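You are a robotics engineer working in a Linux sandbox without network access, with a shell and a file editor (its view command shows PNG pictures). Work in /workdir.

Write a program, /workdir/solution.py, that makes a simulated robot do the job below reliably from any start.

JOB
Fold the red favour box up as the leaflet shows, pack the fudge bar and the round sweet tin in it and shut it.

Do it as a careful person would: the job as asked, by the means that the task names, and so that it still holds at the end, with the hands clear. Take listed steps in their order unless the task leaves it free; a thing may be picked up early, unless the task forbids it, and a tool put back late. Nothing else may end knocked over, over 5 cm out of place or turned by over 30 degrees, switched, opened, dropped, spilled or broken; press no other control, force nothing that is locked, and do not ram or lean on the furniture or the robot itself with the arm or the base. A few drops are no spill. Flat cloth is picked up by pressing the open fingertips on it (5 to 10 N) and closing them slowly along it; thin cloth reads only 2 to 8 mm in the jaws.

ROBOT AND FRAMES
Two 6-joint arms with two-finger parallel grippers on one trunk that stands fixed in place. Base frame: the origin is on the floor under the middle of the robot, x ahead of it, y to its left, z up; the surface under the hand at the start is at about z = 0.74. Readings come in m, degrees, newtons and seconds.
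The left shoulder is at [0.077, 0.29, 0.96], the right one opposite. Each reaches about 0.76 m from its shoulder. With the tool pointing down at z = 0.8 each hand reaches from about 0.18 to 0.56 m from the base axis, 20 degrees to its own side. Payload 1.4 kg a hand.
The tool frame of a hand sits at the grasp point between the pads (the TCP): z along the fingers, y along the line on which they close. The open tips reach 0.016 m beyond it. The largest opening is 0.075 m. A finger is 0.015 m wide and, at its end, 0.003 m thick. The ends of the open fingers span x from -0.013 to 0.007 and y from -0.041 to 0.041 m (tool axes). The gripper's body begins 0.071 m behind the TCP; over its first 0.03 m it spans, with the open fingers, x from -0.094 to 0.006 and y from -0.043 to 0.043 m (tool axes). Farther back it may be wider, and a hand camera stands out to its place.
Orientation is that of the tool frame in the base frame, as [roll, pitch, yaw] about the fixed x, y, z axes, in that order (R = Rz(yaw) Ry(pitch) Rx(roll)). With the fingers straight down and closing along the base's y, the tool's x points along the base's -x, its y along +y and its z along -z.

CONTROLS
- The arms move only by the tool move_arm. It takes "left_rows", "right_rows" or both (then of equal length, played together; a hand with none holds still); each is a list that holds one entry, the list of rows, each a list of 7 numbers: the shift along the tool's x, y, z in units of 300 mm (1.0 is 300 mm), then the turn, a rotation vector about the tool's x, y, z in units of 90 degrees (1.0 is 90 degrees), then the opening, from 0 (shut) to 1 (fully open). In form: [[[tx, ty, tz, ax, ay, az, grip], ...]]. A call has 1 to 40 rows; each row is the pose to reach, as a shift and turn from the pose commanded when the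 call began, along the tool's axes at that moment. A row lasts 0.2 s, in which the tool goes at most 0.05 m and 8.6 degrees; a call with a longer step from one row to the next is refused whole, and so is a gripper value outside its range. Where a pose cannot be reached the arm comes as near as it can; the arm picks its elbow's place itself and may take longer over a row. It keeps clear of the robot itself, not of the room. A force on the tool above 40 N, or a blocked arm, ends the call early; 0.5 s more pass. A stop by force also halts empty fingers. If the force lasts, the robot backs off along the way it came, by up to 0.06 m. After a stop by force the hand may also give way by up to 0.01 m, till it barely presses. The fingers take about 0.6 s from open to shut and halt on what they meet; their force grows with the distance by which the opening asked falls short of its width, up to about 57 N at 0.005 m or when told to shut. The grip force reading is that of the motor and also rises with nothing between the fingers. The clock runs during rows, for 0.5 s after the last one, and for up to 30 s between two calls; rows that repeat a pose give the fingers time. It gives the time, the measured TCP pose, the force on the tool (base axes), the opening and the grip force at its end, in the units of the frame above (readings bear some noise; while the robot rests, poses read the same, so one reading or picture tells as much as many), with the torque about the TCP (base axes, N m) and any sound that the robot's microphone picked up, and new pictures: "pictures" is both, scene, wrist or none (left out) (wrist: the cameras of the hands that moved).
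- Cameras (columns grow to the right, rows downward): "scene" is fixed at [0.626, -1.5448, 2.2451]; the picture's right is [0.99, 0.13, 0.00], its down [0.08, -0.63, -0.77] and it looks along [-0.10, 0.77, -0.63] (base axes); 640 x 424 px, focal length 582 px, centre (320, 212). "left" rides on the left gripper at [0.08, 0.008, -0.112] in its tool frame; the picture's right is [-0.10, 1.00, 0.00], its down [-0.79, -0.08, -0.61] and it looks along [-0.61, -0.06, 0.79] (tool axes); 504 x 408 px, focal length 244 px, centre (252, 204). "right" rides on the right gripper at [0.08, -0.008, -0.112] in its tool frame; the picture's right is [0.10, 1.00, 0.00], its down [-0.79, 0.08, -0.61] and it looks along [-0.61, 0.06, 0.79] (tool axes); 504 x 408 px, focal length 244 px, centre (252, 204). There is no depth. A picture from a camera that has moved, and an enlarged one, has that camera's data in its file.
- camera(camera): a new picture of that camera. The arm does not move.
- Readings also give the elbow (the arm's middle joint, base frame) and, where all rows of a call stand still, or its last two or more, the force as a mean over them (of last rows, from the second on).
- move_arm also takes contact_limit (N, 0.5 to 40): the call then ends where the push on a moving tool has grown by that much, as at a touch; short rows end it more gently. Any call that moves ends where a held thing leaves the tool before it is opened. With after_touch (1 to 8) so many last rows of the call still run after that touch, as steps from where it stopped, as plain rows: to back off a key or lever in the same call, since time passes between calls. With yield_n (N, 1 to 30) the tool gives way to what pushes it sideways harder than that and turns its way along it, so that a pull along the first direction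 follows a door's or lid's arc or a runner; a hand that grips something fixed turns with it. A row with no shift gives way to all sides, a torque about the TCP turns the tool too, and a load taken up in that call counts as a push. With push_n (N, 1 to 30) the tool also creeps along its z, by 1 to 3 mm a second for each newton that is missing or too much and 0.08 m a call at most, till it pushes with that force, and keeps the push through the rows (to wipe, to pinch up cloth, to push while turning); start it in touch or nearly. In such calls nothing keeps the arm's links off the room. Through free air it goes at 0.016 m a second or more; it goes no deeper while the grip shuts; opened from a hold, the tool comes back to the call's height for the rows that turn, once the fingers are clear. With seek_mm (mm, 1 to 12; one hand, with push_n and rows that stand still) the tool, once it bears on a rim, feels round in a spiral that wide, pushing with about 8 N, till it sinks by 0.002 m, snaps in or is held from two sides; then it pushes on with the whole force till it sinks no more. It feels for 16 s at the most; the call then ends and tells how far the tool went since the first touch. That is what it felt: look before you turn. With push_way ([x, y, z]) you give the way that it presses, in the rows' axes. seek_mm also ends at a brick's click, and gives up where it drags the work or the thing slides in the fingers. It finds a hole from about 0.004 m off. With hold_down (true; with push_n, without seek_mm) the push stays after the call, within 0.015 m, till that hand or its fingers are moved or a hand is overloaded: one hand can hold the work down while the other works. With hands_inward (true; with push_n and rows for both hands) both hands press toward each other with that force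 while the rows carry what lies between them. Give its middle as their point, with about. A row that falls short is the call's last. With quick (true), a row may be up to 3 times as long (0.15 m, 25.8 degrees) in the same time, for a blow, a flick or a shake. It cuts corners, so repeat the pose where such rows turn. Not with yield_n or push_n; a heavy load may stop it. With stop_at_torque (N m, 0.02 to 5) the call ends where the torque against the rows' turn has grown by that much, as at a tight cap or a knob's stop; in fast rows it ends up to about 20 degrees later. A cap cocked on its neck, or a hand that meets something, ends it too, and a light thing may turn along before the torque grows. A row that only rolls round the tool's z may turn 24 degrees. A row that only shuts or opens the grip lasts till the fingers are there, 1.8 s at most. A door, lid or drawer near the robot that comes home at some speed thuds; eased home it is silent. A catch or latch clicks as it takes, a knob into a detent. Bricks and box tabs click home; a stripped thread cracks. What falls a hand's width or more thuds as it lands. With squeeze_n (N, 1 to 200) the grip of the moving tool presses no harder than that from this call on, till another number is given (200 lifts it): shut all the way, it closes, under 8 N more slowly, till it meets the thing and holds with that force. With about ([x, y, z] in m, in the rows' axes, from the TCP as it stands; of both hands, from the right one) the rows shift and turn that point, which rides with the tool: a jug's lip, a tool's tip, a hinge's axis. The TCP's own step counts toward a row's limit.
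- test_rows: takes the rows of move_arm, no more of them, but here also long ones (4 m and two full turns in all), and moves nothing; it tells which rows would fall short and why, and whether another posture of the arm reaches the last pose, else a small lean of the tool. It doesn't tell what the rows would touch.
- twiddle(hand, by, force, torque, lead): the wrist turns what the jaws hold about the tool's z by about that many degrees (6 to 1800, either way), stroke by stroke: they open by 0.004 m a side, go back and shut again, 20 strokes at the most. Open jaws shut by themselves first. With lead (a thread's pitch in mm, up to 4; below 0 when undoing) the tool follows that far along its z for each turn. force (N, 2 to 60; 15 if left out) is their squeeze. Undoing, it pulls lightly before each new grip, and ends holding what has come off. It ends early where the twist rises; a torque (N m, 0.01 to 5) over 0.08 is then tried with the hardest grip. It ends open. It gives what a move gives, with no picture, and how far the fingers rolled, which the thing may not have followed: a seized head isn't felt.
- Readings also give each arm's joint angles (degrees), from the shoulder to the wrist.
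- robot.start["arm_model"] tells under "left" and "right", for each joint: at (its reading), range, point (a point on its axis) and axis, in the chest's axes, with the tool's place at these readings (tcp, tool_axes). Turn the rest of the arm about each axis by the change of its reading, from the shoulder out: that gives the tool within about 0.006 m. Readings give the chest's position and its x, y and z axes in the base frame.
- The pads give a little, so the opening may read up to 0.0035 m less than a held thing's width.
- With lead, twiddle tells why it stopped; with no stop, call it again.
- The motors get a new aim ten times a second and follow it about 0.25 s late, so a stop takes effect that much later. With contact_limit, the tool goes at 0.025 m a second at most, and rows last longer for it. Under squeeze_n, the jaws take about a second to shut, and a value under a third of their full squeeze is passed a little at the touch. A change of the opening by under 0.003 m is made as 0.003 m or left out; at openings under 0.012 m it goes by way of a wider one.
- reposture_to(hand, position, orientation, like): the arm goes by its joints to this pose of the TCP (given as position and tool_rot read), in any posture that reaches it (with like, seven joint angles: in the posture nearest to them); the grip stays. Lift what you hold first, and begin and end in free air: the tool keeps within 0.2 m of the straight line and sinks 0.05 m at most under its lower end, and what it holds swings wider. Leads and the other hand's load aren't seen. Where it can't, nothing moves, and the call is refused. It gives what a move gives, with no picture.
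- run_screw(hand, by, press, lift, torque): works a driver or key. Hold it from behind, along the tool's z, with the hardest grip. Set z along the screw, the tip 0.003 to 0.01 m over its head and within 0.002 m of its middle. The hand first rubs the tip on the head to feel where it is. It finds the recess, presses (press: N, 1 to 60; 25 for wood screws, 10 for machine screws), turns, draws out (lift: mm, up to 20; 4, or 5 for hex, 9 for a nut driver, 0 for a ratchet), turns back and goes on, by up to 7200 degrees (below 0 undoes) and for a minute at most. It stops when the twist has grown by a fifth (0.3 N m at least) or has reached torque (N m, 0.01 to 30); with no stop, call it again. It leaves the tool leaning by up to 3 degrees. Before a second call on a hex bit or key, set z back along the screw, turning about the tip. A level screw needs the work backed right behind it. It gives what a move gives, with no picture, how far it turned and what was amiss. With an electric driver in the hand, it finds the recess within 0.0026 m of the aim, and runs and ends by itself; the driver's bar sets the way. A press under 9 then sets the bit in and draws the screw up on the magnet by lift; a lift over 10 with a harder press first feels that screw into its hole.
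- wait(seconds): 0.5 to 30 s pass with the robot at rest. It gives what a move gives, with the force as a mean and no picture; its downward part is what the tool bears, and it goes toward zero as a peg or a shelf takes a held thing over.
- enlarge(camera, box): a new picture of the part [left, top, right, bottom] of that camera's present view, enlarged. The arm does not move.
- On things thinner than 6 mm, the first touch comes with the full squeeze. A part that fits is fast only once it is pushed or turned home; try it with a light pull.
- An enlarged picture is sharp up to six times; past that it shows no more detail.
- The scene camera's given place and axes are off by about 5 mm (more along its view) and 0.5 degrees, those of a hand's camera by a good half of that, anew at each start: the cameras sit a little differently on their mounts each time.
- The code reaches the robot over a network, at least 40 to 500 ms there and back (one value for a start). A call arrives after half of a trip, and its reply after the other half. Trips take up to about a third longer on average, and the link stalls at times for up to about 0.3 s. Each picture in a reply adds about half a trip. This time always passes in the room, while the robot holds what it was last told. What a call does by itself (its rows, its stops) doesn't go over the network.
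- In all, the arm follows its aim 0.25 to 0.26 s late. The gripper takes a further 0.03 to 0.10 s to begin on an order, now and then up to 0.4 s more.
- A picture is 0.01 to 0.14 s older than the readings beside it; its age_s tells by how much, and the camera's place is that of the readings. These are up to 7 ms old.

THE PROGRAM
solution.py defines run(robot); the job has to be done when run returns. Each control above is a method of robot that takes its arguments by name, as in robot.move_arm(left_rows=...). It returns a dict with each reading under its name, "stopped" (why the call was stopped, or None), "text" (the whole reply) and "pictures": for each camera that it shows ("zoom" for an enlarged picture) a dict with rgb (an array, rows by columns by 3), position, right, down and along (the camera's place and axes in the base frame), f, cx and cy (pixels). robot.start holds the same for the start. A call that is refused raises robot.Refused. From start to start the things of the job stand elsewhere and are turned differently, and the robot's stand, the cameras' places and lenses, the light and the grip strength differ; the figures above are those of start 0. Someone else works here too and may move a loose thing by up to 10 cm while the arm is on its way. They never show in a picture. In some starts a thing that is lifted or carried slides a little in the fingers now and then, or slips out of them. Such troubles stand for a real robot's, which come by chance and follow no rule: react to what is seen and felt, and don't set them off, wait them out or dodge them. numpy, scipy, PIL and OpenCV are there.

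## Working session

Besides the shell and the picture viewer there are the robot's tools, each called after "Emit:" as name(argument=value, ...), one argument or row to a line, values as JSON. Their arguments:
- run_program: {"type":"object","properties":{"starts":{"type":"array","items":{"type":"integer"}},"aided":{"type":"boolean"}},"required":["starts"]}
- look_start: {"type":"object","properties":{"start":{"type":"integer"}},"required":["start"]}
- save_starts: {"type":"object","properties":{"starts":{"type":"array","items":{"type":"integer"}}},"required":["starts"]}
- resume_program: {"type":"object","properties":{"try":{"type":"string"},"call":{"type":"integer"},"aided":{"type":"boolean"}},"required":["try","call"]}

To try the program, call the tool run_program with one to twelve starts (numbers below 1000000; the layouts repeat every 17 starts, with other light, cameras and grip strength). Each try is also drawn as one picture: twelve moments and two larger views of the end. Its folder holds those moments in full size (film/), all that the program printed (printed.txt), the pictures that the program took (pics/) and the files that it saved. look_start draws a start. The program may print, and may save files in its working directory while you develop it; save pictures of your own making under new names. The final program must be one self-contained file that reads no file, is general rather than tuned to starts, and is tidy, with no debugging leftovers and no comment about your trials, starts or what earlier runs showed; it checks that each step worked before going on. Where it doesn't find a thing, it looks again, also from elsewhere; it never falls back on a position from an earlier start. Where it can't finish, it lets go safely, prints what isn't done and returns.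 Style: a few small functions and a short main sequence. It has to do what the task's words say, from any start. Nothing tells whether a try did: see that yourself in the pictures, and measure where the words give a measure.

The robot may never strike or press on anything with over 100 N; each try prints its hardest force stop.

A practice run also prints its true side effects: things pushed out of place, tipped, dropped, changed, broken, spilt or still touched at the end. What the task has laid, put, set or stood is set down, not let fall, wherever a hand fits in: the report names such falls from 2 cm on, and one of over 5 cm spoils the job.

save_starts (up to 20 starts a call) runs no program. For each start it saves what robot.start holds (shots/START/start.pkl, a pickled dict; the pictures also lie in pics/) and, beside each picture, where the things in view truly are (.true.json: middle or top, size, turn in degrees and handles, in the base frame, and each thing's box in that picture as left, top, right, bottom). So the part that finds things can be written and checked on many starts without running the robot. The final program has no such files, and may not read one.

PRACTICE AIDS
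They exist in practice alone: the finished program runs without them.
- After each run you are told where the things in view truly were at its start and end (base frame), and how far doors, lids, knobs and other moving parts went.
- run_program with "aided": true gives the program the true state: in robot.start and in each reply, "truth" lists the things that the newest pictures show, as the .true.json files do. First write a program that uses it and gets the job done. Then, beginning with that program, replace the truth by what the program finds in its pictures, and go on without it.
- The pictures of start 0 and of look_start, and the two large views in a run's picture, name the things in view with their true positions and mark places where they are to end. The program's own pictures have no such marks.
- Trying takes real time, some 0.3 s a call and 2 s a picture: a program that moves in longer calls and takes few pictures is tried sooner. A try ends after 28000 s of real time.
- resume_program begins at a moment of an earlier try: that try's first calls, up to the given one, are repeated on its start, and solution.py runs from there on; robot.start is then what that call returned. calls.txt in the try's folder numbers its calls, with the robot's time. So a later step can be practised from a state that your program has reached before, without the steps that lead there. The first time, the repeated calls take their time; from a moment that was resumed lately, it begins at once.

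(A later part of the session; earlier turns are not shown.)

```bash
cd /workdir/dev && cat > /tmp/e.py <<'E'
from ed import *
fn('f','''
def tipping(holder, tilt):
    """The move that tips the box about its edge on the holding hand's side."""
    edge = 245 if holder.rig.angle(f"{holder.hand} outer wall") < 20 else 108
    pivot = holder.rig.box @ pose(mm(holder.side * edge, 0, 0))
    return pose(0.002 * Z) @ pivot @ spin(Y, holder.side * tilt) @ inv(pivot)
''')
sub('g',"tipping(rig.right, 28, 17)","tipping(rig.right, 15)")
sub('g',"tipping(arm.other, 0, 13","tipping(arm.other, 13")
sub('g',"    hold(rig.right)\n    tip =","    hold(rig.right, 76)\n    tip =")
sub('g',"mm(x, 294, 22)","mm(x, 290, 19)")
sub('g',"(-160, -75, 60), (-30, -135, 110), (130, -140, 90)","(30, -155, 110), (110, -155, 115)")
sub('d',"""np.min([self.to_tall[cell_of(points)] + self.lean[cell_of(points)] * (points[..., 2] - TABLE),""","""np.min([self.to_tall[cell_of(points)] + self.lean[cell_of(points)] * (points[..., 2] - TABLE) + leeway,""")
sub('d',"from the robot's trunk and what is on the table, with this leeway for loose things.","from the robot's trunk and, with this leeway, from what is on the table.")
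sub('f',"    return sum(((0.025 - gap.min(1)).clip(0) / 0.008)**2 for gap in gaps)","    return sum(((0.03 - gap.min(1)).clip(0) / 0.011)**3 for gap in gaps)")
sub('f',"gaps = [rig.room.gap(apply(poses, card), 0.015), *(rig.room.gap(apply(poses, mm(hand))) for hand in hands)]","gaps = [rig.room.gap(apply(poses, points), 0.015) for points in (card, *map(mm, hands))]")
sub('f',"for share in (0, 1.3)))","for share in (0, 1.2)))")
E
./py /tmp/e.py; ./py pl.py | cut -c1-200;./py pc.py 0 2 5 7 8 10 12
```

```text
0 [ 26.9  12.4 -59.9] | 31 13 -62 g15 | 33 12 -69 g12 w8 | 35 13 -86 | 37 13 -87 | 39 16 -86 | 37 12 -49 8
2 [ 26.5  24.7 -28.5] | 31 24 -29 | 35 23 -64 g16 w0 | 35 21 -87 | 37 16 -89 | 39 16 -86 | 39 13 -49 7
3 [ 28.4  -6.  -72.2] | 33 4 -69 | 33 4 -69 h15 | 34 5 -86 h16 | 37 5 -85 | 39 16 -84 | 40 13 -49 7
5 [ 26.5  24.8 -32. ] | 31 19 -25 g5 w5 | 29 22 -80 g-2 w-18 | 34 20 -97 g13 w8 | 37 16 -88 | 39 17 -86 | 39 14 -50 g12 8
7 [ 27.7  19.9 -77.8] | 33 20 -75 g12 w12 | 33 20 -75 g12 w12 | 35 20 -87 | 37 16 -89 | 38 17 -87 | 39 12 -49 8
8 [31.4 19.3 -6.6] | 32 22 -24 g13 w7 | 31 22 -75 g6 w-21 | 34 21 -92 g18 w8 | 37 16 -91 | 38 17 -88 g13 | 37 13 -47 g9 w9 7
10 [ 26.4  14.9 -37. ] | 32 9 -54 g16 w11 | 33 11 -71 g13 w4 | 35 11 -87 | 37 11 -89 | 39 16 -86 | 38 13 -49 8
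11 [ 36.2  19.7 -89.1] | 36 20 -89 | 35 19 -77 | 35 19 -87 | 37 16 -87 | 38 17 -86 | 38 13 -49 8
12 [ 44.6  22.4 -76.1] | 40 21 -75 | 36 21 -79 | 37 21 -87 | 37 16 -87 | 39 17 -87 | 40 13 -50 7
13 [ 35.3  25.5 -61.7] | 35 26 -62 g15 | 35 23 -60 h13 | 35 21 -87 | 37 16 -86 | 39 16 -87 | 38 13 -50 8
15 [ 34.8  24.4 -38.2] | 35 24 -38 g14 | 35 24 -61 g14 w3 h19 | 35 21 -86 | 37 16 -89 | 39 17 -88 | 39 13 -50 8
16 [ 41.4  21.3 -58.4] | 39 22 -57 | 36 23 -63 | 35 21 -87 | 37 16 -87 | 39 16 -87 | 40 13 -48 8
0 f1 0ratc:h66 1ratc:h66 2ratc:h66 3ratc:h31 11scoo:h209 12scoo:h831 13scoo:h73 14scoo:h67 15scoo:h37 16scoo:h37 | f2 | b1 5slip:c28h42 6slip:h361 | b2 | 
2 f1 | f2 | b1 5slip:h232 6slip:c28 | b2 | 
5 f1 | f2 | b1 1hold:h32 3bend:h149 5slip:h34 6slip:c675h107 8slip:h149 9let_:h149 10let_:h202 | b2 | 
7 f1 | f2 | b1 5slip:h191 6slip:c647h67 | b2 | 
8 f1 | f2 | b1 6slip:c21 | b2 9pin:h30 10pin:h30 20lift:h30 | 
10 f1 0ratc:h29 1ratc:h29 2ratc:h29 11scoo:h119 12scoo:h506 13scoo:h39 14scoo:h35 | f2 | b1 5slip:h287 6slip:c21h88 | b2 | 
12 f1 | f2 2bend:j10000 | b1 6slip:j21 | b2 | 
```

```bash
cd /workdir/dev && cat > /tmp/e.py <<'E'
from ed import *
sub('g',"(30, -155, 110), (110, -155, 115)","(-145, -70, 60), (-60, -130, 100), (70, -155, 110)")
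sub('f',"gaps = [rig.room.gap(apply(poses, points), 0.015) for points in (card, *map(mm, hands))]","gaps = [rig.room.gap(apply(poses, card), 0.017), *(rig.room.gap(apply(poses, mm(hand)), 0.005) for hand in hands)]")
E
./py /tmp/e.py; ./py pl.py | cut -c1-100 | head -7;./py pc.py 0 2 5 7 8 10 13 15
```

```text
0 [ 26.9  12.4 -59.9] | 33 11 -75 g12 | 33 11 -75 g12 | 35 12 -87 | 37 13 -87 | 39 16 -86 | 37 12 -4
2 [ 26.5  24.7 -28.5] | 35 24 -32 | 35 22 -63 g8 w7 | 35 21 -87 w9 | 37 16 -89 | 39 16 -86 | 39 13 -
3 [ 28.4  -6.  -72.2] | 34 4 -74 | 34 4 -74 | 36 3 -87 | 37 2 -87 | 39 16 -84 | 40 13 -49 7
5 [ 26.5  24.8 -32. ] | 37 21 -42 g-11 w-18 | 29 22 -80 g-2 w-18 | 34 21 -94 g1 w1 | 37 16 -88 | 39 
7 [ 27.7  19.9 -77.8] | 33 21 -77 g12 w12 | 33 21 -77 g12 w12 | 35 21 -87 | 37 16 -89 | 38 17 -87 | 
8 [31.4 19.3 -6.6] | 34 24 -83 g5 w2 | 31 22 -76 g7 w7 | 34 20 -90 g7 w7 | 37 16 -91 | 38 17 -88 g13
10 [ 26.4  14.9 -37. ] | 33 8 -57 g11 w5 | 34 11 -67 g8 w7 | 35 11 -87 | 37 11 -89 | 39 16 -86 | 38 
0 f1 | f2 | b1 5slip:c21h481 6slip:h226 | b2 | 
2 f1 | f2 | b1 5slip:c29 6slip:c26 | b2 | 
5 f1 | f2 | b1 1hold:h32 3bend:h149 5slip:h34 6slip:c675h107 8slip:h149 9let_:h149 10let_:h202 | b2 9pin:j29 20lift:j29 | 
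7 f1 | f2 | b1 5slip:c755 6slip:c29h287 | b2 | 
8 f1 | f2 | b1 5slip:h24 6slip:c27h138 | b2 | 
10 f1 | f2 | b1 5slip:h261 6slip:h158 | b2 | 
13 f1 | f2 | b1 6slip:c638 | b2 | 
15 f1 | f2 | b1 5slip:c640 6slip:c810 | b2 | 
```

```bash
cd /workdir/dev && cat > /tmp/e.py <<'E'
from ed import *
fn('f','''
def pin(arm, spots, *states):
    """Press the card down at one of these spots (mm), keeping clear of the panels in each of these states."""
    poses = np.concatenate([tips_at(apply(arm.rig.box, mm(*spot, 1.4))) for spot in spots])
    steps = [Step(poses, 0, -10 * Z, panels=panels, holding=True) for panels in states]
    down = arm.begin(Step(pose(0.035 * Z) @ poses), *steps)[0].pose
    arm.move(Step(down), Step(down, 0, -22 * Z))
''')
fn('g','''
def lift_floor(rig):
    """Start the back crease: with the back wall pinned, swing the floor up by the front wall."""
    def swung(angle):
        return rig.panels({"back wall": angle, "front wall": 82 - 0.45 * angle}, crease @ spin(X, -angle) @ inv(crease))

    hold(rig.right)
    crease, grasp = rig.hinge("back wall"), inv(rig.panels()["front wall"]) @ rig.right.goal
    pin(rig.left, [(-92, 90)], swung(0), swung(76))
    rig.right.move(*(Step(swung(angle)["front wall"] @ grasp) for angle in (20, 40, 60, 80, 80, 55, 32)))
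    rig.left.move(Step(rig.left.tool), Step(pose(0.06 * Z) @ rig.left.tool))
    rig.expect({"back wall": 30, "lid": 0})
    rig.right.move(*(Step(swung(angle)["front wall"] @ grasp) for angle in (16, 0)))
    hold(rig.right)
    rig.look()
    require(rig, "back wall", 15)


def fold_back_wall(rig):
    """The open left jaws take the tuck flap between them and, with the floor pinned, turn the back wall over."""
    def fork(angle, give=12, x=-62):
        tuck = rig.panels({"back wall": angle, "lid": give})["tuck flap"]
        return one_finger(apply(tuck, mm(x, 290, 0)), tuck[:3, 2], JAWS, give / 7 * tuck[:3, 2],
                          rig.panels({"back wall": angle + 7, "lid": give}), 35)

    carry(rig.left if rig.left.has_box else rig.right, SIDE_ZONE)
    if rig.angle("back wall") < 15:
        lift_floor(rig)
    start, rest = rig.angle("back wall"), 64
    steps = [fork(start - 7, 0, -120), fork(start - 7, 0), fork(start + 3, 0), *map(fork, np.linspace(start + 12, 128, 6)),
             fork(96, 2), fork(rest - 8, 0), fork(rest - 8, 0, -125)]
    let_go(rig.left)
    steps = approach(rig.left, *steps)
    rig.left.move(*steps[:3])
    let_go(rig.right)
    pin(rig.right, product((80, 96), (-25, -5)), *(rig.panels({"back wall": angle, "lid": 12}) for angle in (102, 128)))
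    rig.expect({"back wall": rest, "lid": 0})
    rig.left.move(*steps[3:-3])
    rig.call("wait", seconds=2)
    rig.left.move(*steps[-3:])
    rig.right.move(Step(rig.right.tool))
    rig.look()
    require(rig, "back wall", 52)
''','lift_far_end')
s=open(path('g')).read();i=s.index('def fold_back_wall(rig):\n    if');j=s.index('def fold_ears');open(path('g'),'w').write(s[:i]+s[j:])
sub('g',"WALL_ZONE = (0.295, -0.06, -76), (0.355, 0.23, -46), (-225, -55, 100), (-190, 355, 70), (-290, 320, 120)","WALL_ZONE = (0.295, -0.06, -76), (0.355, 0.26, -25)")
E
./py /tmp/e.py; cat bw.py dry.py | cut -c1-220;  B=1 ./two 0 5 front-back from=sur;  grep -h "^\. .*ft_floor" /tmp/loc0/log.txt /tmp/loc5/log.txt | cut -c1-150
```

```text
from dry import *
R=pickle.load(open('rooms.pkl','rb'));_ra=rig_at
import dry
def room_of(s):
    room=Room();room.__dict__.update(R[s]);t=util.truth(s)
    for n,tn in zip(GOODS,('fudge bar','round sweet tin')): x=t[tn];room.things[n]=pose(np.add(x['centre'],SIZES[n]*Z/2),x['yaw']*Z)
    return room
def ra(p,**k): r=_ra(p,**k);r.room=ROOM;return r
dry.rig_at=ra
if __name__=='__main__':
  for s in map(int,sys.argv[1:]):
    ROOM=room_of(s);out=[]
    for yaw in range(-80,-20,8):
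        o=f'{s} yaw {yaw}:'
        for x in(.29,.31,.33,.35,.37):
            best=(-1,0)
            for y in np.arange(-.04,.3,.01):
                P=panel_poses(on_table(x,y,yaw),[80]+[0]*15);g=min(min(ROOM.gap(apply(T,RIMS[n][0][::2])).min() for n,T in P.items()),ROOM.to_edge[cell_of(apply(P['floor'],.8*PANELS['floor'].outline))].min())
                sc=min(g,.012)-.01*y
                if sc>best[0]: best=(sc,y,g)
            if best[2]>-.005:
                c=cost(back,(x,best[1],yaw));i=np.argmax([c.sum() for n,c,q in LOG]);o+=f' ({x*100:.0f},{best[1]*100:.0f} g{best[2]*1000:.0f}) {c:.0f}'+f"{'jch'[LOG[i][1].argmax()]}{i}"*bool(c>20)
        print(o,flush=True)
from base import *
import time,types
class Mock:
    def __init__(s): s.start=util.start(15)
    def wait(s,**k): return {}
LOG=[]
def put(arm,q,w):
    T=link_poses(arm.hand,q)[-1];r=arm.rig.readings;arm.aim=q;arm.jaws=w
    r[arm.hand+'_position']=T[:3,3];r[arm.hand+'_tool_rot']=Rotation.from_matrix(T[:3,:3]).as_euler('xyz',degrees=True);r[arm.hand+'_gripper_width']=max(w,WID[0])
WID=[.0028]
def _move(arm,*steps,**k):
    for s in steps:
        q,c=arm.strain(s);c=c[:,0]
        if s.panels is None:
            c[1]=0;b=hull(link_poses(arm.hand,q[0]),s.jaws);c[2]=300*(((BALL_MARGIN-(arm.rig.room.gap(b)-BALL_RADIUS))/.022).max().clip(0))**4
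        LOG.append((sys._getframe(1).f_code.co_name,c,q[0]));put(arm,q[0],s.jaws)
Arm.move=_move;Arm.travel=lambda a,s:put(a,a.solve(s.pose),s.jaws);Arm.trim=lambda a:0;Rig.look=lambda r,*a:0
def rig_at(p,**ang):
    rig=Rig(MOCK);rig.expect_box(on_table(*p));LOG.clear();WID[0]=.0028
    for c in CREASES:
        a=''.join(w[0] for w in c.split())
        if a in ang:
            rig.expect({c:ang[a]})
            if ang[a]==90:rig.known[c]=90
    for a in rig.arms: put(a,joints_for(a.hand,hand_at((.3,p[1]-.04-.3*a.side,.98),-Z,-X)),JAWS)
    return rig
MOCK=Mock()
W=dict(fw=76,bw=55);E=dict(W,rfe=74,rbe=74,lfe=74,lbe=74);R=dict(E,fw=90,bw=90,rfe=90,rbe=90,row=90,rwt=90,riw=90);F=dict(R,lfe=90,lbe=90,low=90,lwt=90,liw=90);G=dict(F,llw=88,rlw=88,tf=53)
def front(p): r=rig_at(p);fold_front_wall(r)
def back(p): r=rig_at(p,fw=80);fold_back_wall(r)
def earsL(p): r=rig_at(p,**W);fold_ears(r.left,148,60)
def earsR(p): r=rig_at(p,**W);fold_ears(r.right,148,60)
def raiseR(p): r=rig_at(p,**E);raise_flap(r.right)
def lockR(p): r=rig_at(p,**E,row=45);prop_walls(r);WID[0]=.0086;roll_flap(r.right);r.expect(flap(r.right,90,90,90));seat_tabs(r.right)
def ears2(p): r=rig_at(p,**R);fold_ears(r.left,174,80)
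def raiseL(p): r=rig_at(p,**R);raise_flap(r.left)
def lockL(p): r=rig_at(p,**R,low=45);hold(r.right);WID[0]=.0086;roll_flap(r.left);r.expect(flap(r.left,90,90,90));seat_tabs(r.left)
def wingL(p): r=rig_at(p,**F);fold_wing(r.left)
def wingR(p): r=rig_at(p,**F,llw=88);fold_wing(r.right)
def tuck(p): r=rig_at(p,**F,llw=88,rlw=88);fold_tuck(r)
def shut(p): r=rig_at(p,**G);shut_lid(r)
def cost(f,p):
    try: f(p)
    except Failed as e: return 9999
    return min(9999,max(c.sum() for n,c,q in LOG))
def detail(f,p):
    try: f(p)
    except Failed as e: print(e)
    print(f.__name__,p,*[f'{i}{n[:4]}:'+''.join(f'{k}{v:.0f}' for k,v in zip('jch',c) if v>8) for i,(n,c,q) in enumerate(LOG) if c.max()>8])
== 0
. 119 carry l 63 -85 43 e 0 4 1 F 0 0 0 w2.3 [332 105 -70 z4 t3] 
MARK front 129 t=136 [333 106 -70 z4 t3] fw:78 bw:2
. 149 pin l -94 92 2 e -2 2 0 F 0 1 24 w-1.9 [366 137 -87] Lf+/bw=18 Lf-/bw=6
!LIMIT right [ 82.8  40.   -6.2 -19.2  47.4  64. ]
. 152 ift_floor r 55 -69 34 e 0 2 1 F 0 0 1 w2.3 [367 137 -87 z1 t1] fw:81 bw:12 l:1 rbe:-0 
! Failed: the back wall is not folded far enough
. 156  r 56 -71 32 e 0 2 -1 F -1 0 9 w2.3  
 real 35s
== 5
. 103 carry l 69 -78 43 e -1 4 1 F 0 0 1 w2.4 [356 225 -46 z2 t2] 
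MARK front 113 t=128 [357 227 -46 z2 t2] fw:79 rfe:-3 lfe:-3
. 133 pin l -96 91 0 e -4 1 -1 F 0 1 22 w-1.8 [344 221 -97] Lf+/bw=6 Lf-/bw=16
!LIMIT right [73.6 40.5 -6.2 -6.9 43.  86.1]
. 136 ift_floor r 56 -68 33 e 1 3 1 F 1 0 1 w2.3 [348 219 -97] fw:80 bw:7 l:2 rwt:0 
! Failed: the back wall is not folded far enough
. 140  r 56 -71 32 e 1 3 0 F 0 0 11 w2.4  
 real 30s
. 150 ift_floor r 54 -40 102 e -1 1 -1 F 0 0 -2 w2.3 [375 138 -87 z35 t30] fw:69 bw:30 rbe:-3 lbe:2 
. 151 ift_floor l -95 91 61 e -1 0 -1 F 0 0 0 w-1.8 [379 138 -87 z41 t26] fw:74 bw:21 l:3 Lf+/bw=19 Lf-/bw=6
. 152 ift_floor r 55 -69 34 e 0 2 1 F 0 0 1 w2.3 [367 137 -87 z1 t1] fw:81 bw:12 l:1 rbe:-0 
. 134 ift_floor r 65 -48 100 e 10 -7 -2 F 3 -2 0 w2.5 [346 209 -97 z35 t29] fw:73 bw:28 rwt:-2 lbe:2 llw:2 
. 135 ift_floor l -85 87 61 e 0 0 0 F 0 0 0 w-1.8 [359 218 -97 z43 t24] fw:76 bw:17 l:4 Lf+/bw=8 Lf-/bw=19
. 136 ift_floor r 56 -68 33 e 1 3 1 F 1 0 1 w2.3 [348 219 -97] fw:80 bw:7 l:2 rwt:0 
```

```bash
cd /workdir/dev && cat > /tmp/t.py <<'E'
from dry import *
for hand in('right','left'):
  for p in((.35,.05,-87),(.35,.13,-87),(.35,.21,-87),(.34,.21,-97),(.39,.21,-87),(.35,.13,-70),(.35,.21,-70)):
    rig=rig_at(p,fw=80);a=getattr(rig,hand);hold(a)
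    crease, grasp = rig.hinge("back wall"), inv(rig.panels()["front wall"]) @ a.goal
    sw=lambda an,fw:rig.panels({"back wall": an, "front wall": fw}, crease @ spin(X, -an) @ inv(crease))
    o=[]
    for an in(60,80,95):
        F=np.arange(0,90,5);q=joints_for(hand,np.array([sw(an,f)['front wall']@grasp for f in F]));ok=F[np.minimum(q-LOWEST,HIGHEST-q).min(1)>0];o.append(f'{ok.min()}-{ok.max()}' if len(ok) else '-')
        if an==80: f=min(ok.max(),50) if len(ok) else 0
    put(a,joints_for(hand,sw(80,f)['front wall']@grasp),0);LOG.clear()
    with suppress(Failed): pin(a.other,[(-92*a.side,90),(-92*a.side,100)],sw(0,82),sw(80,f))
    print(hand,p,*o,LOG[-1][1] if LOG else None)
E
./py /tmp/t.py
```

```text
right (0.35, 0.05, -87) 0-55 0-25 0-5 [0.4 0.  0. ]
right (0.35, 0.13, -87) 0-45 0-15 - [0.2 0.  0. ]
right (0.35, 0.21, -87) 0-30 0-0 - [0.6 0.  0. ]
right (0.34, 0.21, -97) 0-40 0-10 - [0.2 0.  0. ]
right (0.39, 0.21, -87) 0-25 - - [0.2 0.  0. ]
right (0.35, 0.13, -70) 0-35 0-5 - [0.5 0.  0. ]
right (0.35, 0.21, -70) 0-25 - - [0.5 0.  0. ]
left (0.35, 0.05, -87) 0-60 0-30 0-10 [0.4 0.  0. ]
left (0.35, 0.13, -87) 0-55 0-30 0-10 [1.4 0.  0. ]
left (0.35, 0.21, -87) 0-55 0-25 0-5 [1.3 0.  0. ]
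left (0.34, 0.21, -97) 0-50 0-25 0-5 [1.5 0.  0. ]
left (0.39, 0.21, -87) 0-50 0-20 0-0 [2.5 0.  0. ]
left (0.35, 0.13, -70) 0-70 0-40 0-20 [2.7 0.  0. ]
left (0.35, 0.21, -70) 0-60 0-35 0-15 [4.7 0.  0. ]
```

```bash
cd /workdir/dev && cat > /tmp/e.py <<'E'
from ed import *
fn('g','''
def overfold_front(arm):
    bend_front(arm, (90, 3), (115, 5), (143, 12))
    arm.rig.call("wait", seconds=2)
    bend_front(arm, (110, 0), (82, 0))
    settle(arm)
    arm.rig.look()


def fold_front_wall(rig):
    arm = rig.left
    if rig.angle("front wall") < 50:
        stand_by(rig.right, 0.36)
        drag(arm, PINCH_ZONE)
        for _ in range(4):
            if rig.angle("front wall") < 19:
                ratchet_front(arm)
        require(rig, "front wall", 16)
        scoop_front(arm)
        bend_front(arm, (82, 3))
    hold(arm)
    carry(arm, SIDE_ZONE)
    overfold_front(arm)
    let_go(arm)
''','fold_front_wall')
fn('g','''
def lift_floor(arm):
    """Start the back crease: with the back wall pinned, swing the floor up by the front wall."""
    def swung(angle):
        return rig.panels({"back wall": angle, "front wall": 82 - angle**2 / 110}, crease @ spin(X, -angle) @ inv(crease))

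    rig = arm.rig
    hold(arm)
    crease, grasp = rig.hinge("back wall"), inv(rig.panels()["front wall"]) @ arm.goal
    pin(arm.other, [(92, 90)], swung(0), swung(76))
    arm.move(*(Step(swung(angle)["front wall"] @ grasp, 0, 3 * swung(angle)["floor"][:3, 2]) for angle in (20, 40, 60, 78, 78)),
             *(Step(swung(angle)["front wall"] @ grasp) for angle in (55, 36)))
    arm.other.move(Step(arm.other.tool), Step(pose(0.06 * Z) @ arm.other.tool))
    rig.expect({"back wall": 28, "lid": 0})
    arm.move(*(Step(swung(angle)["front wall"] @ grasp) for angle in (18, 0)))
    overfold_front(arm)
    require(rig, "back wall", 15)
''')
sub('g','''    carry(rig.left if rig.left.has_box else rig.right, SIDE_ZONE)
    if rig.angle("back wall") < 15:
        lift_floor(rig)
''','''    carry(rig.left, SIDE_ZONE)
    if rig.angle("back wall") < 15:
        lift_floor(rig.left)
    pin(rig.right, product((80, 96), (-25, -5)), *(rig.panels({"back wall": angle, "lid": 12}) for angle in (102, 128)))
    let_go(rig.left)
''')
sub('g','''    let_go(rig.left)
    steps = approach(rig.left, *steps)
    rig.left.move(*steps[:3])
    let_go(rig.right)
    pin(rig.right, product((80, 96), (-25, -5)), *(rig.panels({"back wall": angle, "lid": 12}) for angle in (102, 128)))
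''','''    steps = approach(rig.left, *steps)
''')
sub('g',"rig.left.move(*steps[3:-3])","rig.left.move(*steps[:-3])")
sub('g',"fork(start + 3, 0), ","")
sub('g',"WALL_ZONE = (0.295, -0.06, -76), (0.355, 0.26, -25)\n","")
sub('pl.py',"(WALL_ZONE,{'front wall':82},(255,255,0))","(SIDE_ZONE,{'front wall':82},(255,255,0))")
s=open('pc.py').read();i=s.index('def b1');j=s.index('for s in');open('pc.py','w').write(s[:i]+"def b1(p): r=ra(p,fw=74);fold_back_wall(r)\n"+s[j:].replace(',(b2,2)',''))
E
./py /tmp/e.py; ./py pl.py | cut -c1-100 ;./py pc.py 0 3 5 7 8 12;  B=1 ./two 0 5 front-back from=sur;  grep -h "^\. .*ft_floor" /tmp/loc0/log.txt /tmp/loc5/log.txt | cut -c1-150
```

```text
0 [ 26.9  12.4 -59.9] | 33 11 -75 g12 | 35 14 -86 g10 w10 | 35 14 -86 | 37 13 -87 | 39 16 -86 | 37 1
2 [ 26.5  24.7 -28.5] | 35 24 -32 | 34 23 -85 g9 w7 | 34 21 -86 | 37 16 -89 | 39 16 -86 | 39 13 -49 
3 [ 28.4  -6.  -72.2] | 34 4 -74 | 34 4 -86 g12 w12 | 34 4 -86 | 37 3 -86 | 39 16 -84 | 40 13 -49 8
5 [ 26.5  24.8 -32. ] | 37 21 -42 g-11 w-18 | 34 21 -96 g9 w-21 | 34 21 -96 g9 w9 | 37 16 -88 | 39 1
7 [ 27.7  19.9 -77.8] | 33 21 -77 g12 w12 | 35 22 -88 g7 w7 | 35 22 -88 | 37 16 -89 | 38 17 -87 | 39
8 [31.4 19.3 -6.6] | 34 24 -83 g5 w2 | 34 22 -94 g11 w11 | 34 22 -94 | 37 16 -89 g18 | 38 17 -88 g13
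10 [ 26.4  14.9 -37. ] | 33 8 -57 g11 w5 | 34 18 -88 g5 w5 | 34 18 -88 | 37 16 -89 | 39 17 -87 | 38 
11 [ 36.2  19.7 -89.1] | 36 20 -89 | 36 20 -89 | 36 20 -89 | 37 16 -87 | 38 17 -86 | 38 13 -49 7
12 [ 44.6  22.4 -76.1] | 40 21 -75 | 39 19 -87 | 39 19 -87 | 39 16 -87 | 39 16 -87 | 40 13 -50 7
13 [ 35.3  25.5 -61.7] | 35 26 -62 g15 | 35 24 -82 g1 w1 | 35 21 -87 | 37 16 -86 | 39 16 -87 | 38 13
15 [ 34.8  24.4 -38.2] | 35 24 -38 g14 | 35 21 -88 w6 | 35 21 -88 | 37 16 -89 | 39 17 -88 | 39 13 -5
16 [ 41.4  21.3 -58.4] | 39 22 -57 | 39 20 -86 | 39 20 -86 | 38 16 -88 | 38 16 -88 | 40 13 -48 7
0 f1 | f2 2bend:j10000 | b1 | 
3 f1 | f2 2bend:j10000 | b1 | 
5 f1 | f2 2bend:j59 | b1 9lift:j27 10lift:j27 19bend:j53 22pin:j21 38fold:j21 | 
7 f1 | f2 2bend:j54 | b1 19bend:j27 | 
8 f1 | f2 2bend:j53 | b1 9lift:j24 10lift:j24 19bend:j46 | 
12 f1 | f2 2bend:j10000 | b1 8lift:j21 9lift:j38 10lift:j38 14lift:j10000 19bend:j10000 | 
== 0
. 119 carry l 11 -70 42 e 1 2 1 F 0 0 1 w2.4 [351 141 -87 z3 t3] 
!LIMIT left [93.5 40.1 31.4 -9.5 48.7 50.2]
!LIMIT left [91.3 46.5 40.5 -1.7 49.8 52.5]
MARK front 130 t=139 [354 141 -86] fw:74 rfe:-3 lfe:-3
. 162 back_wall r 97 -30 2 e 0 0 0 F 0 0 0 w-1.8  Rf+/f=1 Rf-/f=22
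MARK back 165 t=202 [359 141 -86] fw:72 bw:63 l:3
 real 43s
== 5
. 103 carry l 6 -126 43 e 2 2 1 F -1 0 1 w2.4 [344 194 -95 z2 t2] 
!LIMIT left [102.4  45.   31.9  -6.7  60.4  39.4]
!LIMIT left [100.5  50.6  28.   -0.3  60.9  40.8]
MARK front 114 t=132 [345 194 -96] fw:74 rfe:-4 lfe:-4
. 129 ift_floor l -55 -70 32 e 1 1 1 F 0 -1 1 w2.3 [346 192 -95] fw:81 bw:25 
!LIMIT left [136.2  49.8  24.9  -3.8  65.1  23.6]
? plan pin r 0:j20 1:c21 2:c21
. 146 back_wall r 98 -6 2 e 0 0 0 F 0 0 1 w-1.8  Rf+/f=25 Rf-/f=1
MARK back 149 t=189 [348 192 -96] fw:72 bw:61 l:3 tf:2 rfe:-3 lfe:-2
 real 41s
. 143 ift_floor l -55 -31 109 e -1 1 -1 F -1 0 -1 w2.4 [370 143 -86 z39 t35] fw:71 bw:35 
. 144 ift_floor r 95 91 61 e 1 1 -1 F 0 0 0 w-1.8  Rf+/bw=13 Rf-/bw=12
. 145 ift_floor l -54 -70 33 e 0 1 0 F 0 -1 1 w2.3 [358 142 -86] fw:81 bw:26 
. 127 ift_floor l -57 -30 108 e -1 2 -1 F -1 0 0 w2.4 [360 193 -96 z39 t34] fw:71 bw:34 rwt:-2 
. 128 ift_floor r 95 90 62 e 0 1 0 F 0 0 0 w-1.8  Rf+/bw=11 Rf-/bw=14
. 129 ift_floor l -55 -70 32 e 1 1 1 F 0 -1 1 w2.3 [346 192 -95] fw:81 bw:25 
```

```bash
cd /workdir/dev && sed -i 's/SIDE_ZONE = (0.345, -0.06, -93), (0.395, 0.21, -87)/SIDE_ZONE = (0.345, -0.06, -93), (0.365, 0.2, -87)/' src/g_folding.py; sed -n '103,116p;189,193p' sim.py | cut -c1-260; grep -n "set_angles" old/*.py | cut -c1-300 | tail -3; grep -c weld sim.py; B=1 ./two 0 5 ears-sl from=back
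```

```text
    def step(s,dt,to={}):
        m,d=s.m,s.d;n=max(1,round(dt/.01));q0={h:s.q[h].copy() for h in FOOT}
        for k in range(n):
            for h in FOOT:
                if h in to: s.q[h]=q0[h]+(to[h]-q0[h])*(k+1)/n
                a=s.ai[h];d.ctrl[a:a+6]+=(np.radians(s.q[h]+s.off[h])-d.ctrl[a:a+6])*.09
                s.gnow[h]+=np.clip(s.g[h]-s.gnow[h],-.00125,.00125);d.ctrl[a+6]=s.gnow[h]/2-(.003 if s.gnow[h]==0 else 0)
            mujoco.mj_step(m,d,5)
            q=d.qpos[s.ci];s.rest=np.clip(s.rest,.62*(q-s.yld),q+1.1*s.yld);m.qpos_spring[s.ci]=np.clip(s.rest,.96*q-.22,q+.22)
            if k%10==9:
                for h in FOOT:
                    if norm(d.site(h+'a').xpos-d.site(h+'b').xpos)<.0012: s.heard=getattr(s,'heard','')+'click, click'*(1-int(d.eq_active[m.equality(h).id]));d.eq_active[m.equality(h).id]=1
                for key,f in s.contacts().items(): s.touch[key]=max(s.touch.get(key,0),norm(f))
        if s.hook: s.hook(s)
    def set_angles(s,a):
        for k,v in a.items():
            for c,i in zip(CREASES,s.ci):
                if k in c: s.d.qpos[i]=np.radians(v);s.m.qpos_spring[i]=np.radians(max(0,v-4))
        s.step(.3)
old/sim.py:189:    def set_angles(s,a):
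0
== 0
. 217 sweep r 128 -25 31 e 0 0 0 F 0 0 0 w-1.8 [372 143 -85] bw:59 rfe:75 Rf-/rfe=2 Rf+/rfe=2
MARK ears 220 t=279 [372 143 -85] fw:82 bw:59 rfe:75 rbe:70 lfe:79 lbe:72
. 242 hold r 55 -75 31 e 0 0 1 F 1 -1 3 w2.5 [375 140 -85] 
! 247 look prop_walls 131/153 51/54 50/55  d 1 0 0 rwt:10/2 riw:16/3
. 249 rop_walls l -115 5 59 e -1 7 -1 F 0 4 28 w75.0  bw:84 rbe:75 row:32 Lf-mid/lbe=16 Lf+mid/lfe=5 Lf+/lfe=12
! 253 look prop_walls 123/194 25/28 82/93  d 1 0 0 fw:90/89 bw:82/84 row:25/32 rwt:16/2 riw:25/2
! Failed: the back wall is not folded far enough
. 253  r 79 -66 82 e 0 0 0 F 0 0 0 w40.0  
 real 44s
== 5
. 158 hold r 54 -76 31 e -1 0 1 F 1 -1 2 w2.5 [349 193 -96] fw:72 Rf+/f=1
? plan sweep l 0:c16
. 192 sweep r 128 48 54 e 0 0 0 F 0 0 0 w-1.8 [353 191 -96] rbe:74 Rf+/rbe=3
? plan sweep r 1:c15h23
. 201 sweep r 129 -25 31 e 0 0 0 F 0 0 0 w-1.8 [353 192 -96] tf:0 rfe:74 Rf-/rfe=2 Rf+/rfe=1
MARK ears 204 t=264 [353 192 -96] fw:82 bw:58 rfe:74 rbe:74 lfe:76 lbe:74
. 219 aise_flap r 187 0 58 e 0 0 0 F 0 0 0 w-1.8 [348 201 -95 z1 t1] row:37 rwt:4 riw:4 Rf+mid/riw=1 Rf+/riw=3 Rf-/riw=2
! 222 look raise_flap 168/206 61/64 143/159  d 4 0 -1 row:37/37 rwt:3/4 riw:5/4
. 232 hold r 55 -76 31 e 0 0 1 F 1 -1 2 w2.5 [349 202 -95] l:-1 
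! 237 look prop_walls 184/259 52/54 47/60  d 0 -1 0 row:38/29
. 239 rop_walls l -114 5 60 e -1 7 0 F 0 4 30 w75.0  bw:84 rwt:2 low:1 Lf-mid/lbe=18 Lf+mid/lfe=16
! 247 look roll_flap 118/143 16/18 114/136  d 2 0 0 riw:7/2
. 260 seat_tabs r 81 -12 86 e 0 0 0 F 0 0 0 w-1.8  Rf-/rwt=24
MARK sr 260 t=347 [351 203 -95] fw:91 bw:87 rfe:90 rbe:89 row:89 rwt:92 riw:87 lfe:74 lbe:71 low:2
. 310 seat_tabs l -106 -9 82 e -1 1 0 F -1 0 0 w30.0 [365 196 -95] lfe:93 lbe:87 low:34 lwt:42 liw:61 Lf+/liw=70 Lf-/liw=63 Lf-/lfe=1
! 314 look seat_tabs 125/236 26/58 34/104 LOST d 1 3 1
! Failed: the box is not to be seen
. 314  r 58 -67 27 e 6 10 -6 F 0 -1 2 w2.4  
 real 86s
```

```bash
cd /workdir/dev && cat > /tmp/e.py <<'E'
from ed import *
fn('exp.py','''
def st_lock(rig):
    clear_hands(rig);s=rig.robot
    for h in FOOT: s.d.eq_active[s.m.equality(h).id]=1
    s.set_angles({'wall':90,'ear':90})
    for a in rig.arms: rig.known|=flap(a,90,90,90)|{"front wall": 90, "back wall": 90}
    rig.look()
''','st_rot')
E
./py /tmp/e.py; (B=1 ./two 0 5 lock,wl,wr,tuck,toD,fudge,tin,shut,end from=ears set="CHEAT=1" > /tmp/bg 2>&1 &) ; sleep 3; python3 go.py real 0 sur-end set="CHEAT=1"
```

```text
(no output)
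```

Emit:
run_program(
  starts=[0,5,12],
  aided=true,
)

```text
start 0: the program ran to its end; ended at 155 s after 114 calls; force stops 1, the hardest at 47 N; side effects: favour front is still touched; picture: runs/056_start0/film.png
truly, at the start (base frame, m): red favour box middle [0.265, 0.124, 0.741], turned -60.0 degrees; fudge bar middle [0.551, -0.088, 0.758], turned -94.0 degrees; red favour box inside top [0.269, 0.126, 0.743], turned -60.0 degrees; round sweet tin middle [0.655, -0.102, 0.759], turned -98.0 degrees; red favour box right inner wall middle [0.372, -0.059, 0.741], turned to 0.0 degrees (shut 90.0, open 0.0); red favour box right front ear middle [0.249, -0.042, 0.741], turned to -0.0 degrees (shut 90.0, open 0.0); red favour box right wall top middle [0.354, -0.029, 0.741], turned to 0.0 degrees (shut 90.0, open 0.0); red favour box right outer wall middle [0.336, 0.002, 0.741], turned to 0.0 degrees (shut 90.0, open 0.0); red favour box back wall middle [0.351, 0.174, 0.741], turned to -0.0 degrees (shut 90.0, open 0.0); red favour box right back ear middle [0.418, 0.057, 0.741], turned to 0.0 degrees (shut 90.0, open 0.0); red favour box front wall middle [0.18, 0.074, 0.741], turned to 0.0 degrees (shut 90.0, open 0.0); red favour box left back ear middle [0.282, 0.29, 0.741], turned to 0.0 degrees (shut 90.0, open 0.0); red favour box lid middle [0.435, 0.223, 0.741], turned to 0.0 degrees (shut 90.0, open 0.0); red favour box left outer wall middle [0.194, 0.246, 0.741], turned to 0.0 degrees (shut 90.0, open 0.0); red favour box right lid wing middle [0.497, 0.119, 0.741], turned to 0.0 degrees (shut 90.0, open 0.0); red favour box left lid wing middle [0.375, 0.328, 0.741], turned to 0.0 degrees (shut 90.0, open 0.0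)
truly, at the end (base frame, m): red favour box middle [0.378, 0.122, 0.741], turned -86.0 degrees; fudge bar middle [0.564, -0.095, 0.758], turned -95.0 degrees; red favour box inside top [0.382, 0.123, 0.743], turned -86.0 degrees; round sweet tin middle [0.667, -0.112, 0.759], turned -99.0 degrees; red favour box front wall middle [0.336, 0.12, 0.763], turned to 138.4 degrees (shut 90.0, open 0.0); red favour box right front ear middle [0.342, -0.015, 0.764], turned to -4.9 degrees (shut 90.0, open 0.0); red favour box right outer wall middle [0.387, -0.018, 0.742], turned to 0.0 degrees (shut 90.0, open 0.0); red favour box right wall top middle [0.389, -0.054, 0.742], turned to 0.0 degrees (shut 90.0, open 0.0); red favour box back wall middle [0.477, 0.129, 0.741], turned to 0.0 degrees (shut 90.0, open 0.0); red favour box right back ear middle [0.484, -0.006, 0.742], turned to 0.1 degrees (shut 90.0, open 0.0); red favour box right inner wall middle [0.392, -0.089, 0.742], turned to 0.0 degrees (shut 90.0, open 0.0); red favour box left front ear middle [0.324, 0.254, 0.764], turned to -4.8 degrees (shut 90.0, open 0.0); red favour box left outer wall middle [0.369, 0.263, 0.741], turned to 0.0 degrees (shut 90.0, open 0.0); red favour box left back ear middle [0.467, 0.263, 0.742], turned to 0.1 degrees (shut 90.0, open 0.0); red favour box left wall top middle [0.366, 0.299, 0.742], turned to 0.1 degrees (shut 90.0, open 0.0); red favour box lid middle [0.574, 0.135, 0.742], turned to -0.0 degrees (shut 90.0, open 0.0)
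truly, parts that move: red favour box right inner wall turns from 90 (shut) to 0 (open) degrees: 0 at the start, 0 to 0.1 on the way, 0 at the end; red favour box right front ear turns from 90 (shut) to 0 (open) degrees: -0 at the start, -4.9 to 0.1 on the way, -4.9 at the end; red favour box right wall top turns from 90 (shut) to 0 (open) degrees: 0 at the start, -0.1 to 0 on the way, 0 at the end; red favour box right outer wall turns from 90 (shut) to 0 (open) degrees: 0 at the start, 0 to 0.6 on the way, 0 at the end; red favour box back wall turns from 90 (shut) to 0 (open) degrees: -0 at the start, -0 to 4 on the way, 0 at the end; red favour box right back ear turns from 90 (shut) to 0 (open) degrees: 0 at the start, 0 to 0.7 on the way, 0.1 at the end; red favour box front wall turns from 90 (shut) to 0 (open) degrees: 0 at the start, 0 to 138.5 on the way, 138.4 at the end; red favour box left back ear turns from 90 (shut) to 0 (open) degrees: 0 at the start, 0 to 0.1 on the way, 0.1 at the end

start 5: the program ran to its end; ended at 3 s after 5 calls; force stops 0; side effects: none; picture: runs/056_start5/film.png
truly, at the start (base frame, m): red favour box middle [0.261, 0.248, 0.741], turned -32.0 degrees; fudge bar middle [0.459, -0.063, 0.758], turned -174.0 degrees; red favour box inside top [0.263, 0.252, 0.743], turned -32.0 degrees; round sweet tin middle [0.463, -0.168, 0.759], turned -178.0 degrees; red favour box back wall middle [0.313, 0.333, 0.741], turned to -0.0 degrees (shut 90.0, open 0.0); red favour box right outer wall middle [0.381, 0.174, 0.741], turned to 0.0 degrees (shut 90.0, open 0.0); red favour box right back ear middle [0.427, 0.26, 0.741], turned to 0.0 degrees (shut 90.0, open 0.0); red favour box front wall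 middle [0.209, 0.164, 0.741], turned to 0.0 degrees (shut 90.0, open 0.0); red favour box right wall top middle [0.411, 0.155, 0.741], turned to 0.0 degrees (shut 90.0, open 0.0); red favour box right front ear middle [0.324, 0.094, 0.741], turned to -0.0 degrees (shut 90.0, open 0.0); red favour box right inner wall middle [0.441, 0.136, 0.741], turned to 0.0 degrees (shut 90.0, open 0.0); red favour box lid middle [0.364, 0.415, 0.741], turned to 0.0 degrees (shut 90.0, open 0.0); red favour box left outer wall middle [0.141, 0.323, 0.741], turned to 0.0 degrees (shut 90.0, open 0.0); red favour box left back ear middle [0.198, 0.402, 0.741], turned to 0.0 degrees (shut 90.0, open 0.0); red favour box right lid wing middle [0.468, 0.352, 0.741], turned to 0.0 degrees (shut 90.0, open 0.0); water jug middle [0.425, -0.665, 0.865], turned 135.0 degrees
truly, at the end (base frame, m): red favour box middle [0.261, 0.248, 0.741], turned -32.0 degrees; fudge bar middle [0.459, -0.063, 0.758], turned -174.0 degrees; red favour box inside top [0.263, 0.252, 0.743], turned -32.0 degrees; round sweet tin middle [0.463, -0.168, 0.759], turned -178.0 degrees; red favour box back wall middle [0.313, 0.333, 0.741], turned to -0.0 degrees (shut 90.0, open 0.0); red favour box right outer wall middle [0.381, 0.174, 0.741], turned to 0.0 degrees (shut 90.0, open 0.0); red favour box right back ear middle [0.427, 0.26, 0.741], turned to 0.0 degrees (shut 90.0, open 0.0); red favour box front wall middle [0.209, 0.164, 0.741], turned to 0.0 degrees (shut 90.0, open 0.0); red favour box right wall top middle [0.411, 0.155, 0.741], turned to 0.0 degrees (shut 90.0, open 0.0); red favour box right front ear middle [0.324, 0.094, 0.741], turned to -0.0 degrees (shut 90.0, open 0.0); red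 favour box right inner wall middle [0.441, 0.136, 0.741], turned to 0.0 degrees (shut 90.0, open 0.0); red favour box lid middle [0.364, 0.415, 0.741], turned to 0.0 degrees (shut 90.0, open 0.0); red favour box left outer wall middle [0.141, 0.323, 0.741], turned to 0.0 degrees (shut 90.0, open 0.0); red favour box left back ear middle [0.198, 0.402, 0.741], turned to 0.0 degrees (shut 90.0, open 0.0); red favour box right lid wing middle [0.468, 0.352, 0.741], turned to 0.0 degrees (shut 90.0, open 0.0); water jug middle [0.425, -0.665, 0.865], turned 135.0 degrees
truly, parts that move: red favour box back wall turns from 90 (shut) to 0 (open) degrees: -0 at the start, -0 to -0 on the way, -0 at the end; red favour box right outer wall turns from 90 (shut) to 0 (open) degrees: 0 at the start, 0 to 0 on the way, 0 at the end; red favour box right back ear turns from 90 (shut) to 0 (open) degrees: 0 at the start, 0 to 0 on the way, 0 at the end; red favour box front wall turns from 90 (shut) to 0 (open) degrees: 0 at the start, 0 to 0 on the way, 0 at the end; red favour box right wall top turns from 90 (shut) to 0 (open) degrees: 0 at the start, 0 to 0 on the way, 0 at the end; red favour box right front ear turns from 90 (shut) to 0 (open) degrees: -0 at the start, -0 to -0 on the way, -0 at the end; red favour box right inner wall turns from 90 (shut) to 0 (open) degrees: 0 at the start, 0 to 0 on the way, 0 at the end; red favour box lid turns from 90 (shut) to 0 (open) degrees: 0 at the start, 0 to 0 on the way, 0 at the end

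start 12: the program ran to its end; ended at 200 s after 174 calls; force stops 1, the hardest at 44 N; side effects: favour front is still touched; picture: runs/056_start12/film.png
truly, at the start (base frame, m): red favour box middle [0.444, 0.228, 0.741], turned -76.0 degrees; fudge bar middle [0.495, -0.188, 0.758], turned 148.0 degrees; red favour box inside top [0.447, 0.229, 0.743], turned -76.0 degrees; round sweet tin middle [0.434, -0.274, 0.759], turned 144.0 degrees; shredded paper tuft middle [0.378, -0.616, 0.983], turned -60.0 degrees; left small pail handle middle [0.397, -0.658, 0.929], turned to -0.0 degrees (shut 0.0, open 266.0); small tin pail middle [0.362, -0.678, 0.925], turned -60.0 degrees; red favour box front wall middle [0.348, 0.204, 0.741], turned to 0.0 degrees (shut 90.0, open 0.0); shredded paper tuft middle [0.424, -0.695, 0.983], turned -60.0 degrees; red favour box right front ear middle [0.381, 0.073, 0.741], turned to -0.0 degrees (shut 90.0, open 0.0); red favour box left front ear middle [0.316, 0.335, 0.741], turned to -0.0 degrees (shut 90.0, open 0.0); red favour box right outer wall middle [0.477, 0.091, 0.741], turned to 0.0 degrees (shut 90.0, open 0.0); water jug middle [-0.02, -0.57, 0.865], turned 90.0 degrees; red favour box right wall top middle [0.486, 0.056, 0.741], turned to 0.0 degrees (shut 90.0, open 0.0); red favour box left outer wall middle [0.41, 0.365, 0.741], turned to 0.0 degrees (shut 90.0, open 0.0); sweets parts board middle [0.466, -0.229, 0.744], turned 144.0 degrees
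truly, at the end (base frame, m): red favour box middle [0.365, 0.191, 0.741], turned -85.0 degrees; fudge bar middle [0.495, -0.188, 0.758], turned 148.0 degrees; red favour box inside top [0.369, 0.191, 0.743], turned -85.0 degrees; round sweet tin middle [0.434, -0.274, 0.759], turned 144.0 degrees; red favour box front wall middle [0.322, 0.187, 0.764], turned to 136.0 degrees (shut 90.0, open 0.0); red favour box right front ear middle [0.331, 0.053, 0.764], turned to -3.4 degrees (shut 90.0, open 0.0); red favour box right outer wall middle [0.376, 0.05, 0.742], turned to 0.0 degrees (shut 90.0, open 0.0); red favour box right wall top middle [0.379, 0.014, 0.742], turned to 0.0 degrees (shut 90.0, open 0.0); red favour box back wall middle [0.464, 0.199, 0.741], turned to -0.0 degrees (shut 90.0, open 0.0); red favour box right back ear middle [0.473, 0.064, 0.742], turned to 0.3 degrees (shut 90.0, open 0.0); red favour box right inner wall middle [0.382, -0.021, 0.742], turned to -0.0 degrees (shut 90.0, open 0.0); red favour box left front ear middle [0.309, 0.321, 0.764], turned to -3.4 degrees (shut 90.0, open 0.0); red favour box left outer wall middle [0.353, 0.331, 0.742], turned to 0.0 degrees (shut 90.0, open 0.0); red favour box left back ear middle [0.451, 0.333, 0.742], turned to 0.1 degrees (shut 90.0, open 0.0); red favour box lid middle [0.561, 0.207, 0.742], turned to 0.0 degrees (shut 90.0, open 0.0); red favour box left wall top middle [0.35, 0.367, 0.742], turned to 0.0 degrees (shut 90.0, open 0.0)
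truly, parts that move: left small pail handle turns from 0 (shut) to 266 (open) degrees: -0 at the start, -0 to -0 on the way, -0 at the end; red favour box front wall turns from 90 (shut) to 0 (open) degrees: 0 at the start, 0 to 136 on the way, 136 at the end; red favour box right front ear turns from 90 (shut) to 0 (open) degrees: -0 at the start, -3.4 to -0 on the way, -3.4 at the end; red favour box left front ear turns from 90 (shut) to 0 (open) degrees: -0 at the start, -3.4 to -0 on the way, -3.4 at the end; red favour box right outer wall turns from 90 (shut) to 0 (open) degrees: 0 at the start, 0 to 0.3 on the way, 0 at the end; red favour box right wall top turns from 90 (shut) to 0 (open) degrees: 0 at the start, -0.1 to 0 on the way, 0 at the end; red favour box left outer wall turns from 90 (shut) to 0 (open) degrees: 0 at the start, 0 to 0.1 on the way, 0 at the end; red favour box left inner wall turns from 90 (shut) to 0 (open) degrees: 0 at the start, 0 to 0 on the way, -0 at the end
```

```bash
cd /workdir/dev; B=1 ./logs 056; cat /tmp/bg
```

```text
== 056_start0
+ 45 sight fudge 1.17 d -3 0 1 0
MARK sur 45 t=64 [265 124 -60]
? plan stand_by r 0:j26
+ 113 look carry 185/197 50/52 139/152  d 0 1 -1
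!LIMIT left [ 94.9  32.3  18.2 -20.2  47.4  44.8]
!NOTE 114 stopped in row 15 (left hand):  at 47 N 
. 114 end_front l 80 -17 16 e 0 0 0 F 3 4 3 w2.1 [378 122 -86] fw:138 bw:0 rfe:-5 lfe:-5 
! <run_path>.Failed: the left hand was stopped on its way
== 056_start12
+ 45 sight fudge 1.26 d 2 -2 1 2
MARK sur 45 t=63 [444 228 -76]
+ 173 look carry 190/194 55/57 103/108  d 0 1 0
!LIMIT left [104.3  34.   20.2 -21.   56.4  40.5]
!NOTE 174 stopped in row 16 (left hand):  at 44 N 
. 174 end_front l 59 -35 36 e 0 0 0 F 2 5 3 w2.5 [365 191 -85] fw:136 rfe:-3 lfe:-3 
! <run_path>.Failed: the left hand was stopped on its way
== 056_start5
+ 5 look look_round 95/102 133/136 0/0  d 0 0 0
! <run_path>.Failed: the left hand cannot reach its work
== 0
. 224 ear_hands l -78 -77 81 e 0 0 0 F 0 0 0 w55.0  
! 228 look st_lock 174/293 171/256 177/257  d 4 0 0 fw:80/84
MARK lock 228 t=288 [375 143 -86] fw:84 bw:84 rfe:89 rbe:89 row:89 rwt:89 riw:90 lfe:89 lbe:89 low:89 lwt:89 liw:90
! 236 look hold 146/265 159/245 97/210  d 5 0 0
. 237 hold r 55 -68 33 e 0 1 1 F 1 -1 2 w2.3 [376 144 -86] 
! 242 look twist 139/230 130/234 74/120  d 4 0 0
. 243 twist l -128 77 140 e 2 2 2 F 1 -4 2 w1.2 [379 145 -85] l:3 Lf+/llw=72 Lf-/llw=79
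!STOP force [-4. 29. 36.]
. 244 twist l -109 54 146 e 0 0 0 F -21 5 12 w1.8 [375 147 -84] tf:-2 llw:60 Lf+/llw=103 Lf-/llw=100 Lf-top/tf=15
! Failed: the left hand was stopped on its way
. 244  r 55 -69 32 e -2 1 0 F 4 2 19 w2.3  
 real 11s
== 5
. 208 ear_hands l -78 -76 81 e 0 0 0 F 0 0 0 w55.0  
MARK lock 212 t=273 [356 192 -97] fw:84 bw:88 rfe:89 rbe:89 row:89 rwt:89 riw:91 lfe:89 lbe:89 low:89 lwt:89 liw:91
. 223 carry r 88 -34 34 e -2 1 1 F 0 0 1 w2.4 [380 163 -92 z1 t1] 
! Failed: the left hand cannot reach its work
. 228  r 56 -68 32 e 0 0 -2 F -1 -1 9 w2.4  
 real 7s
```

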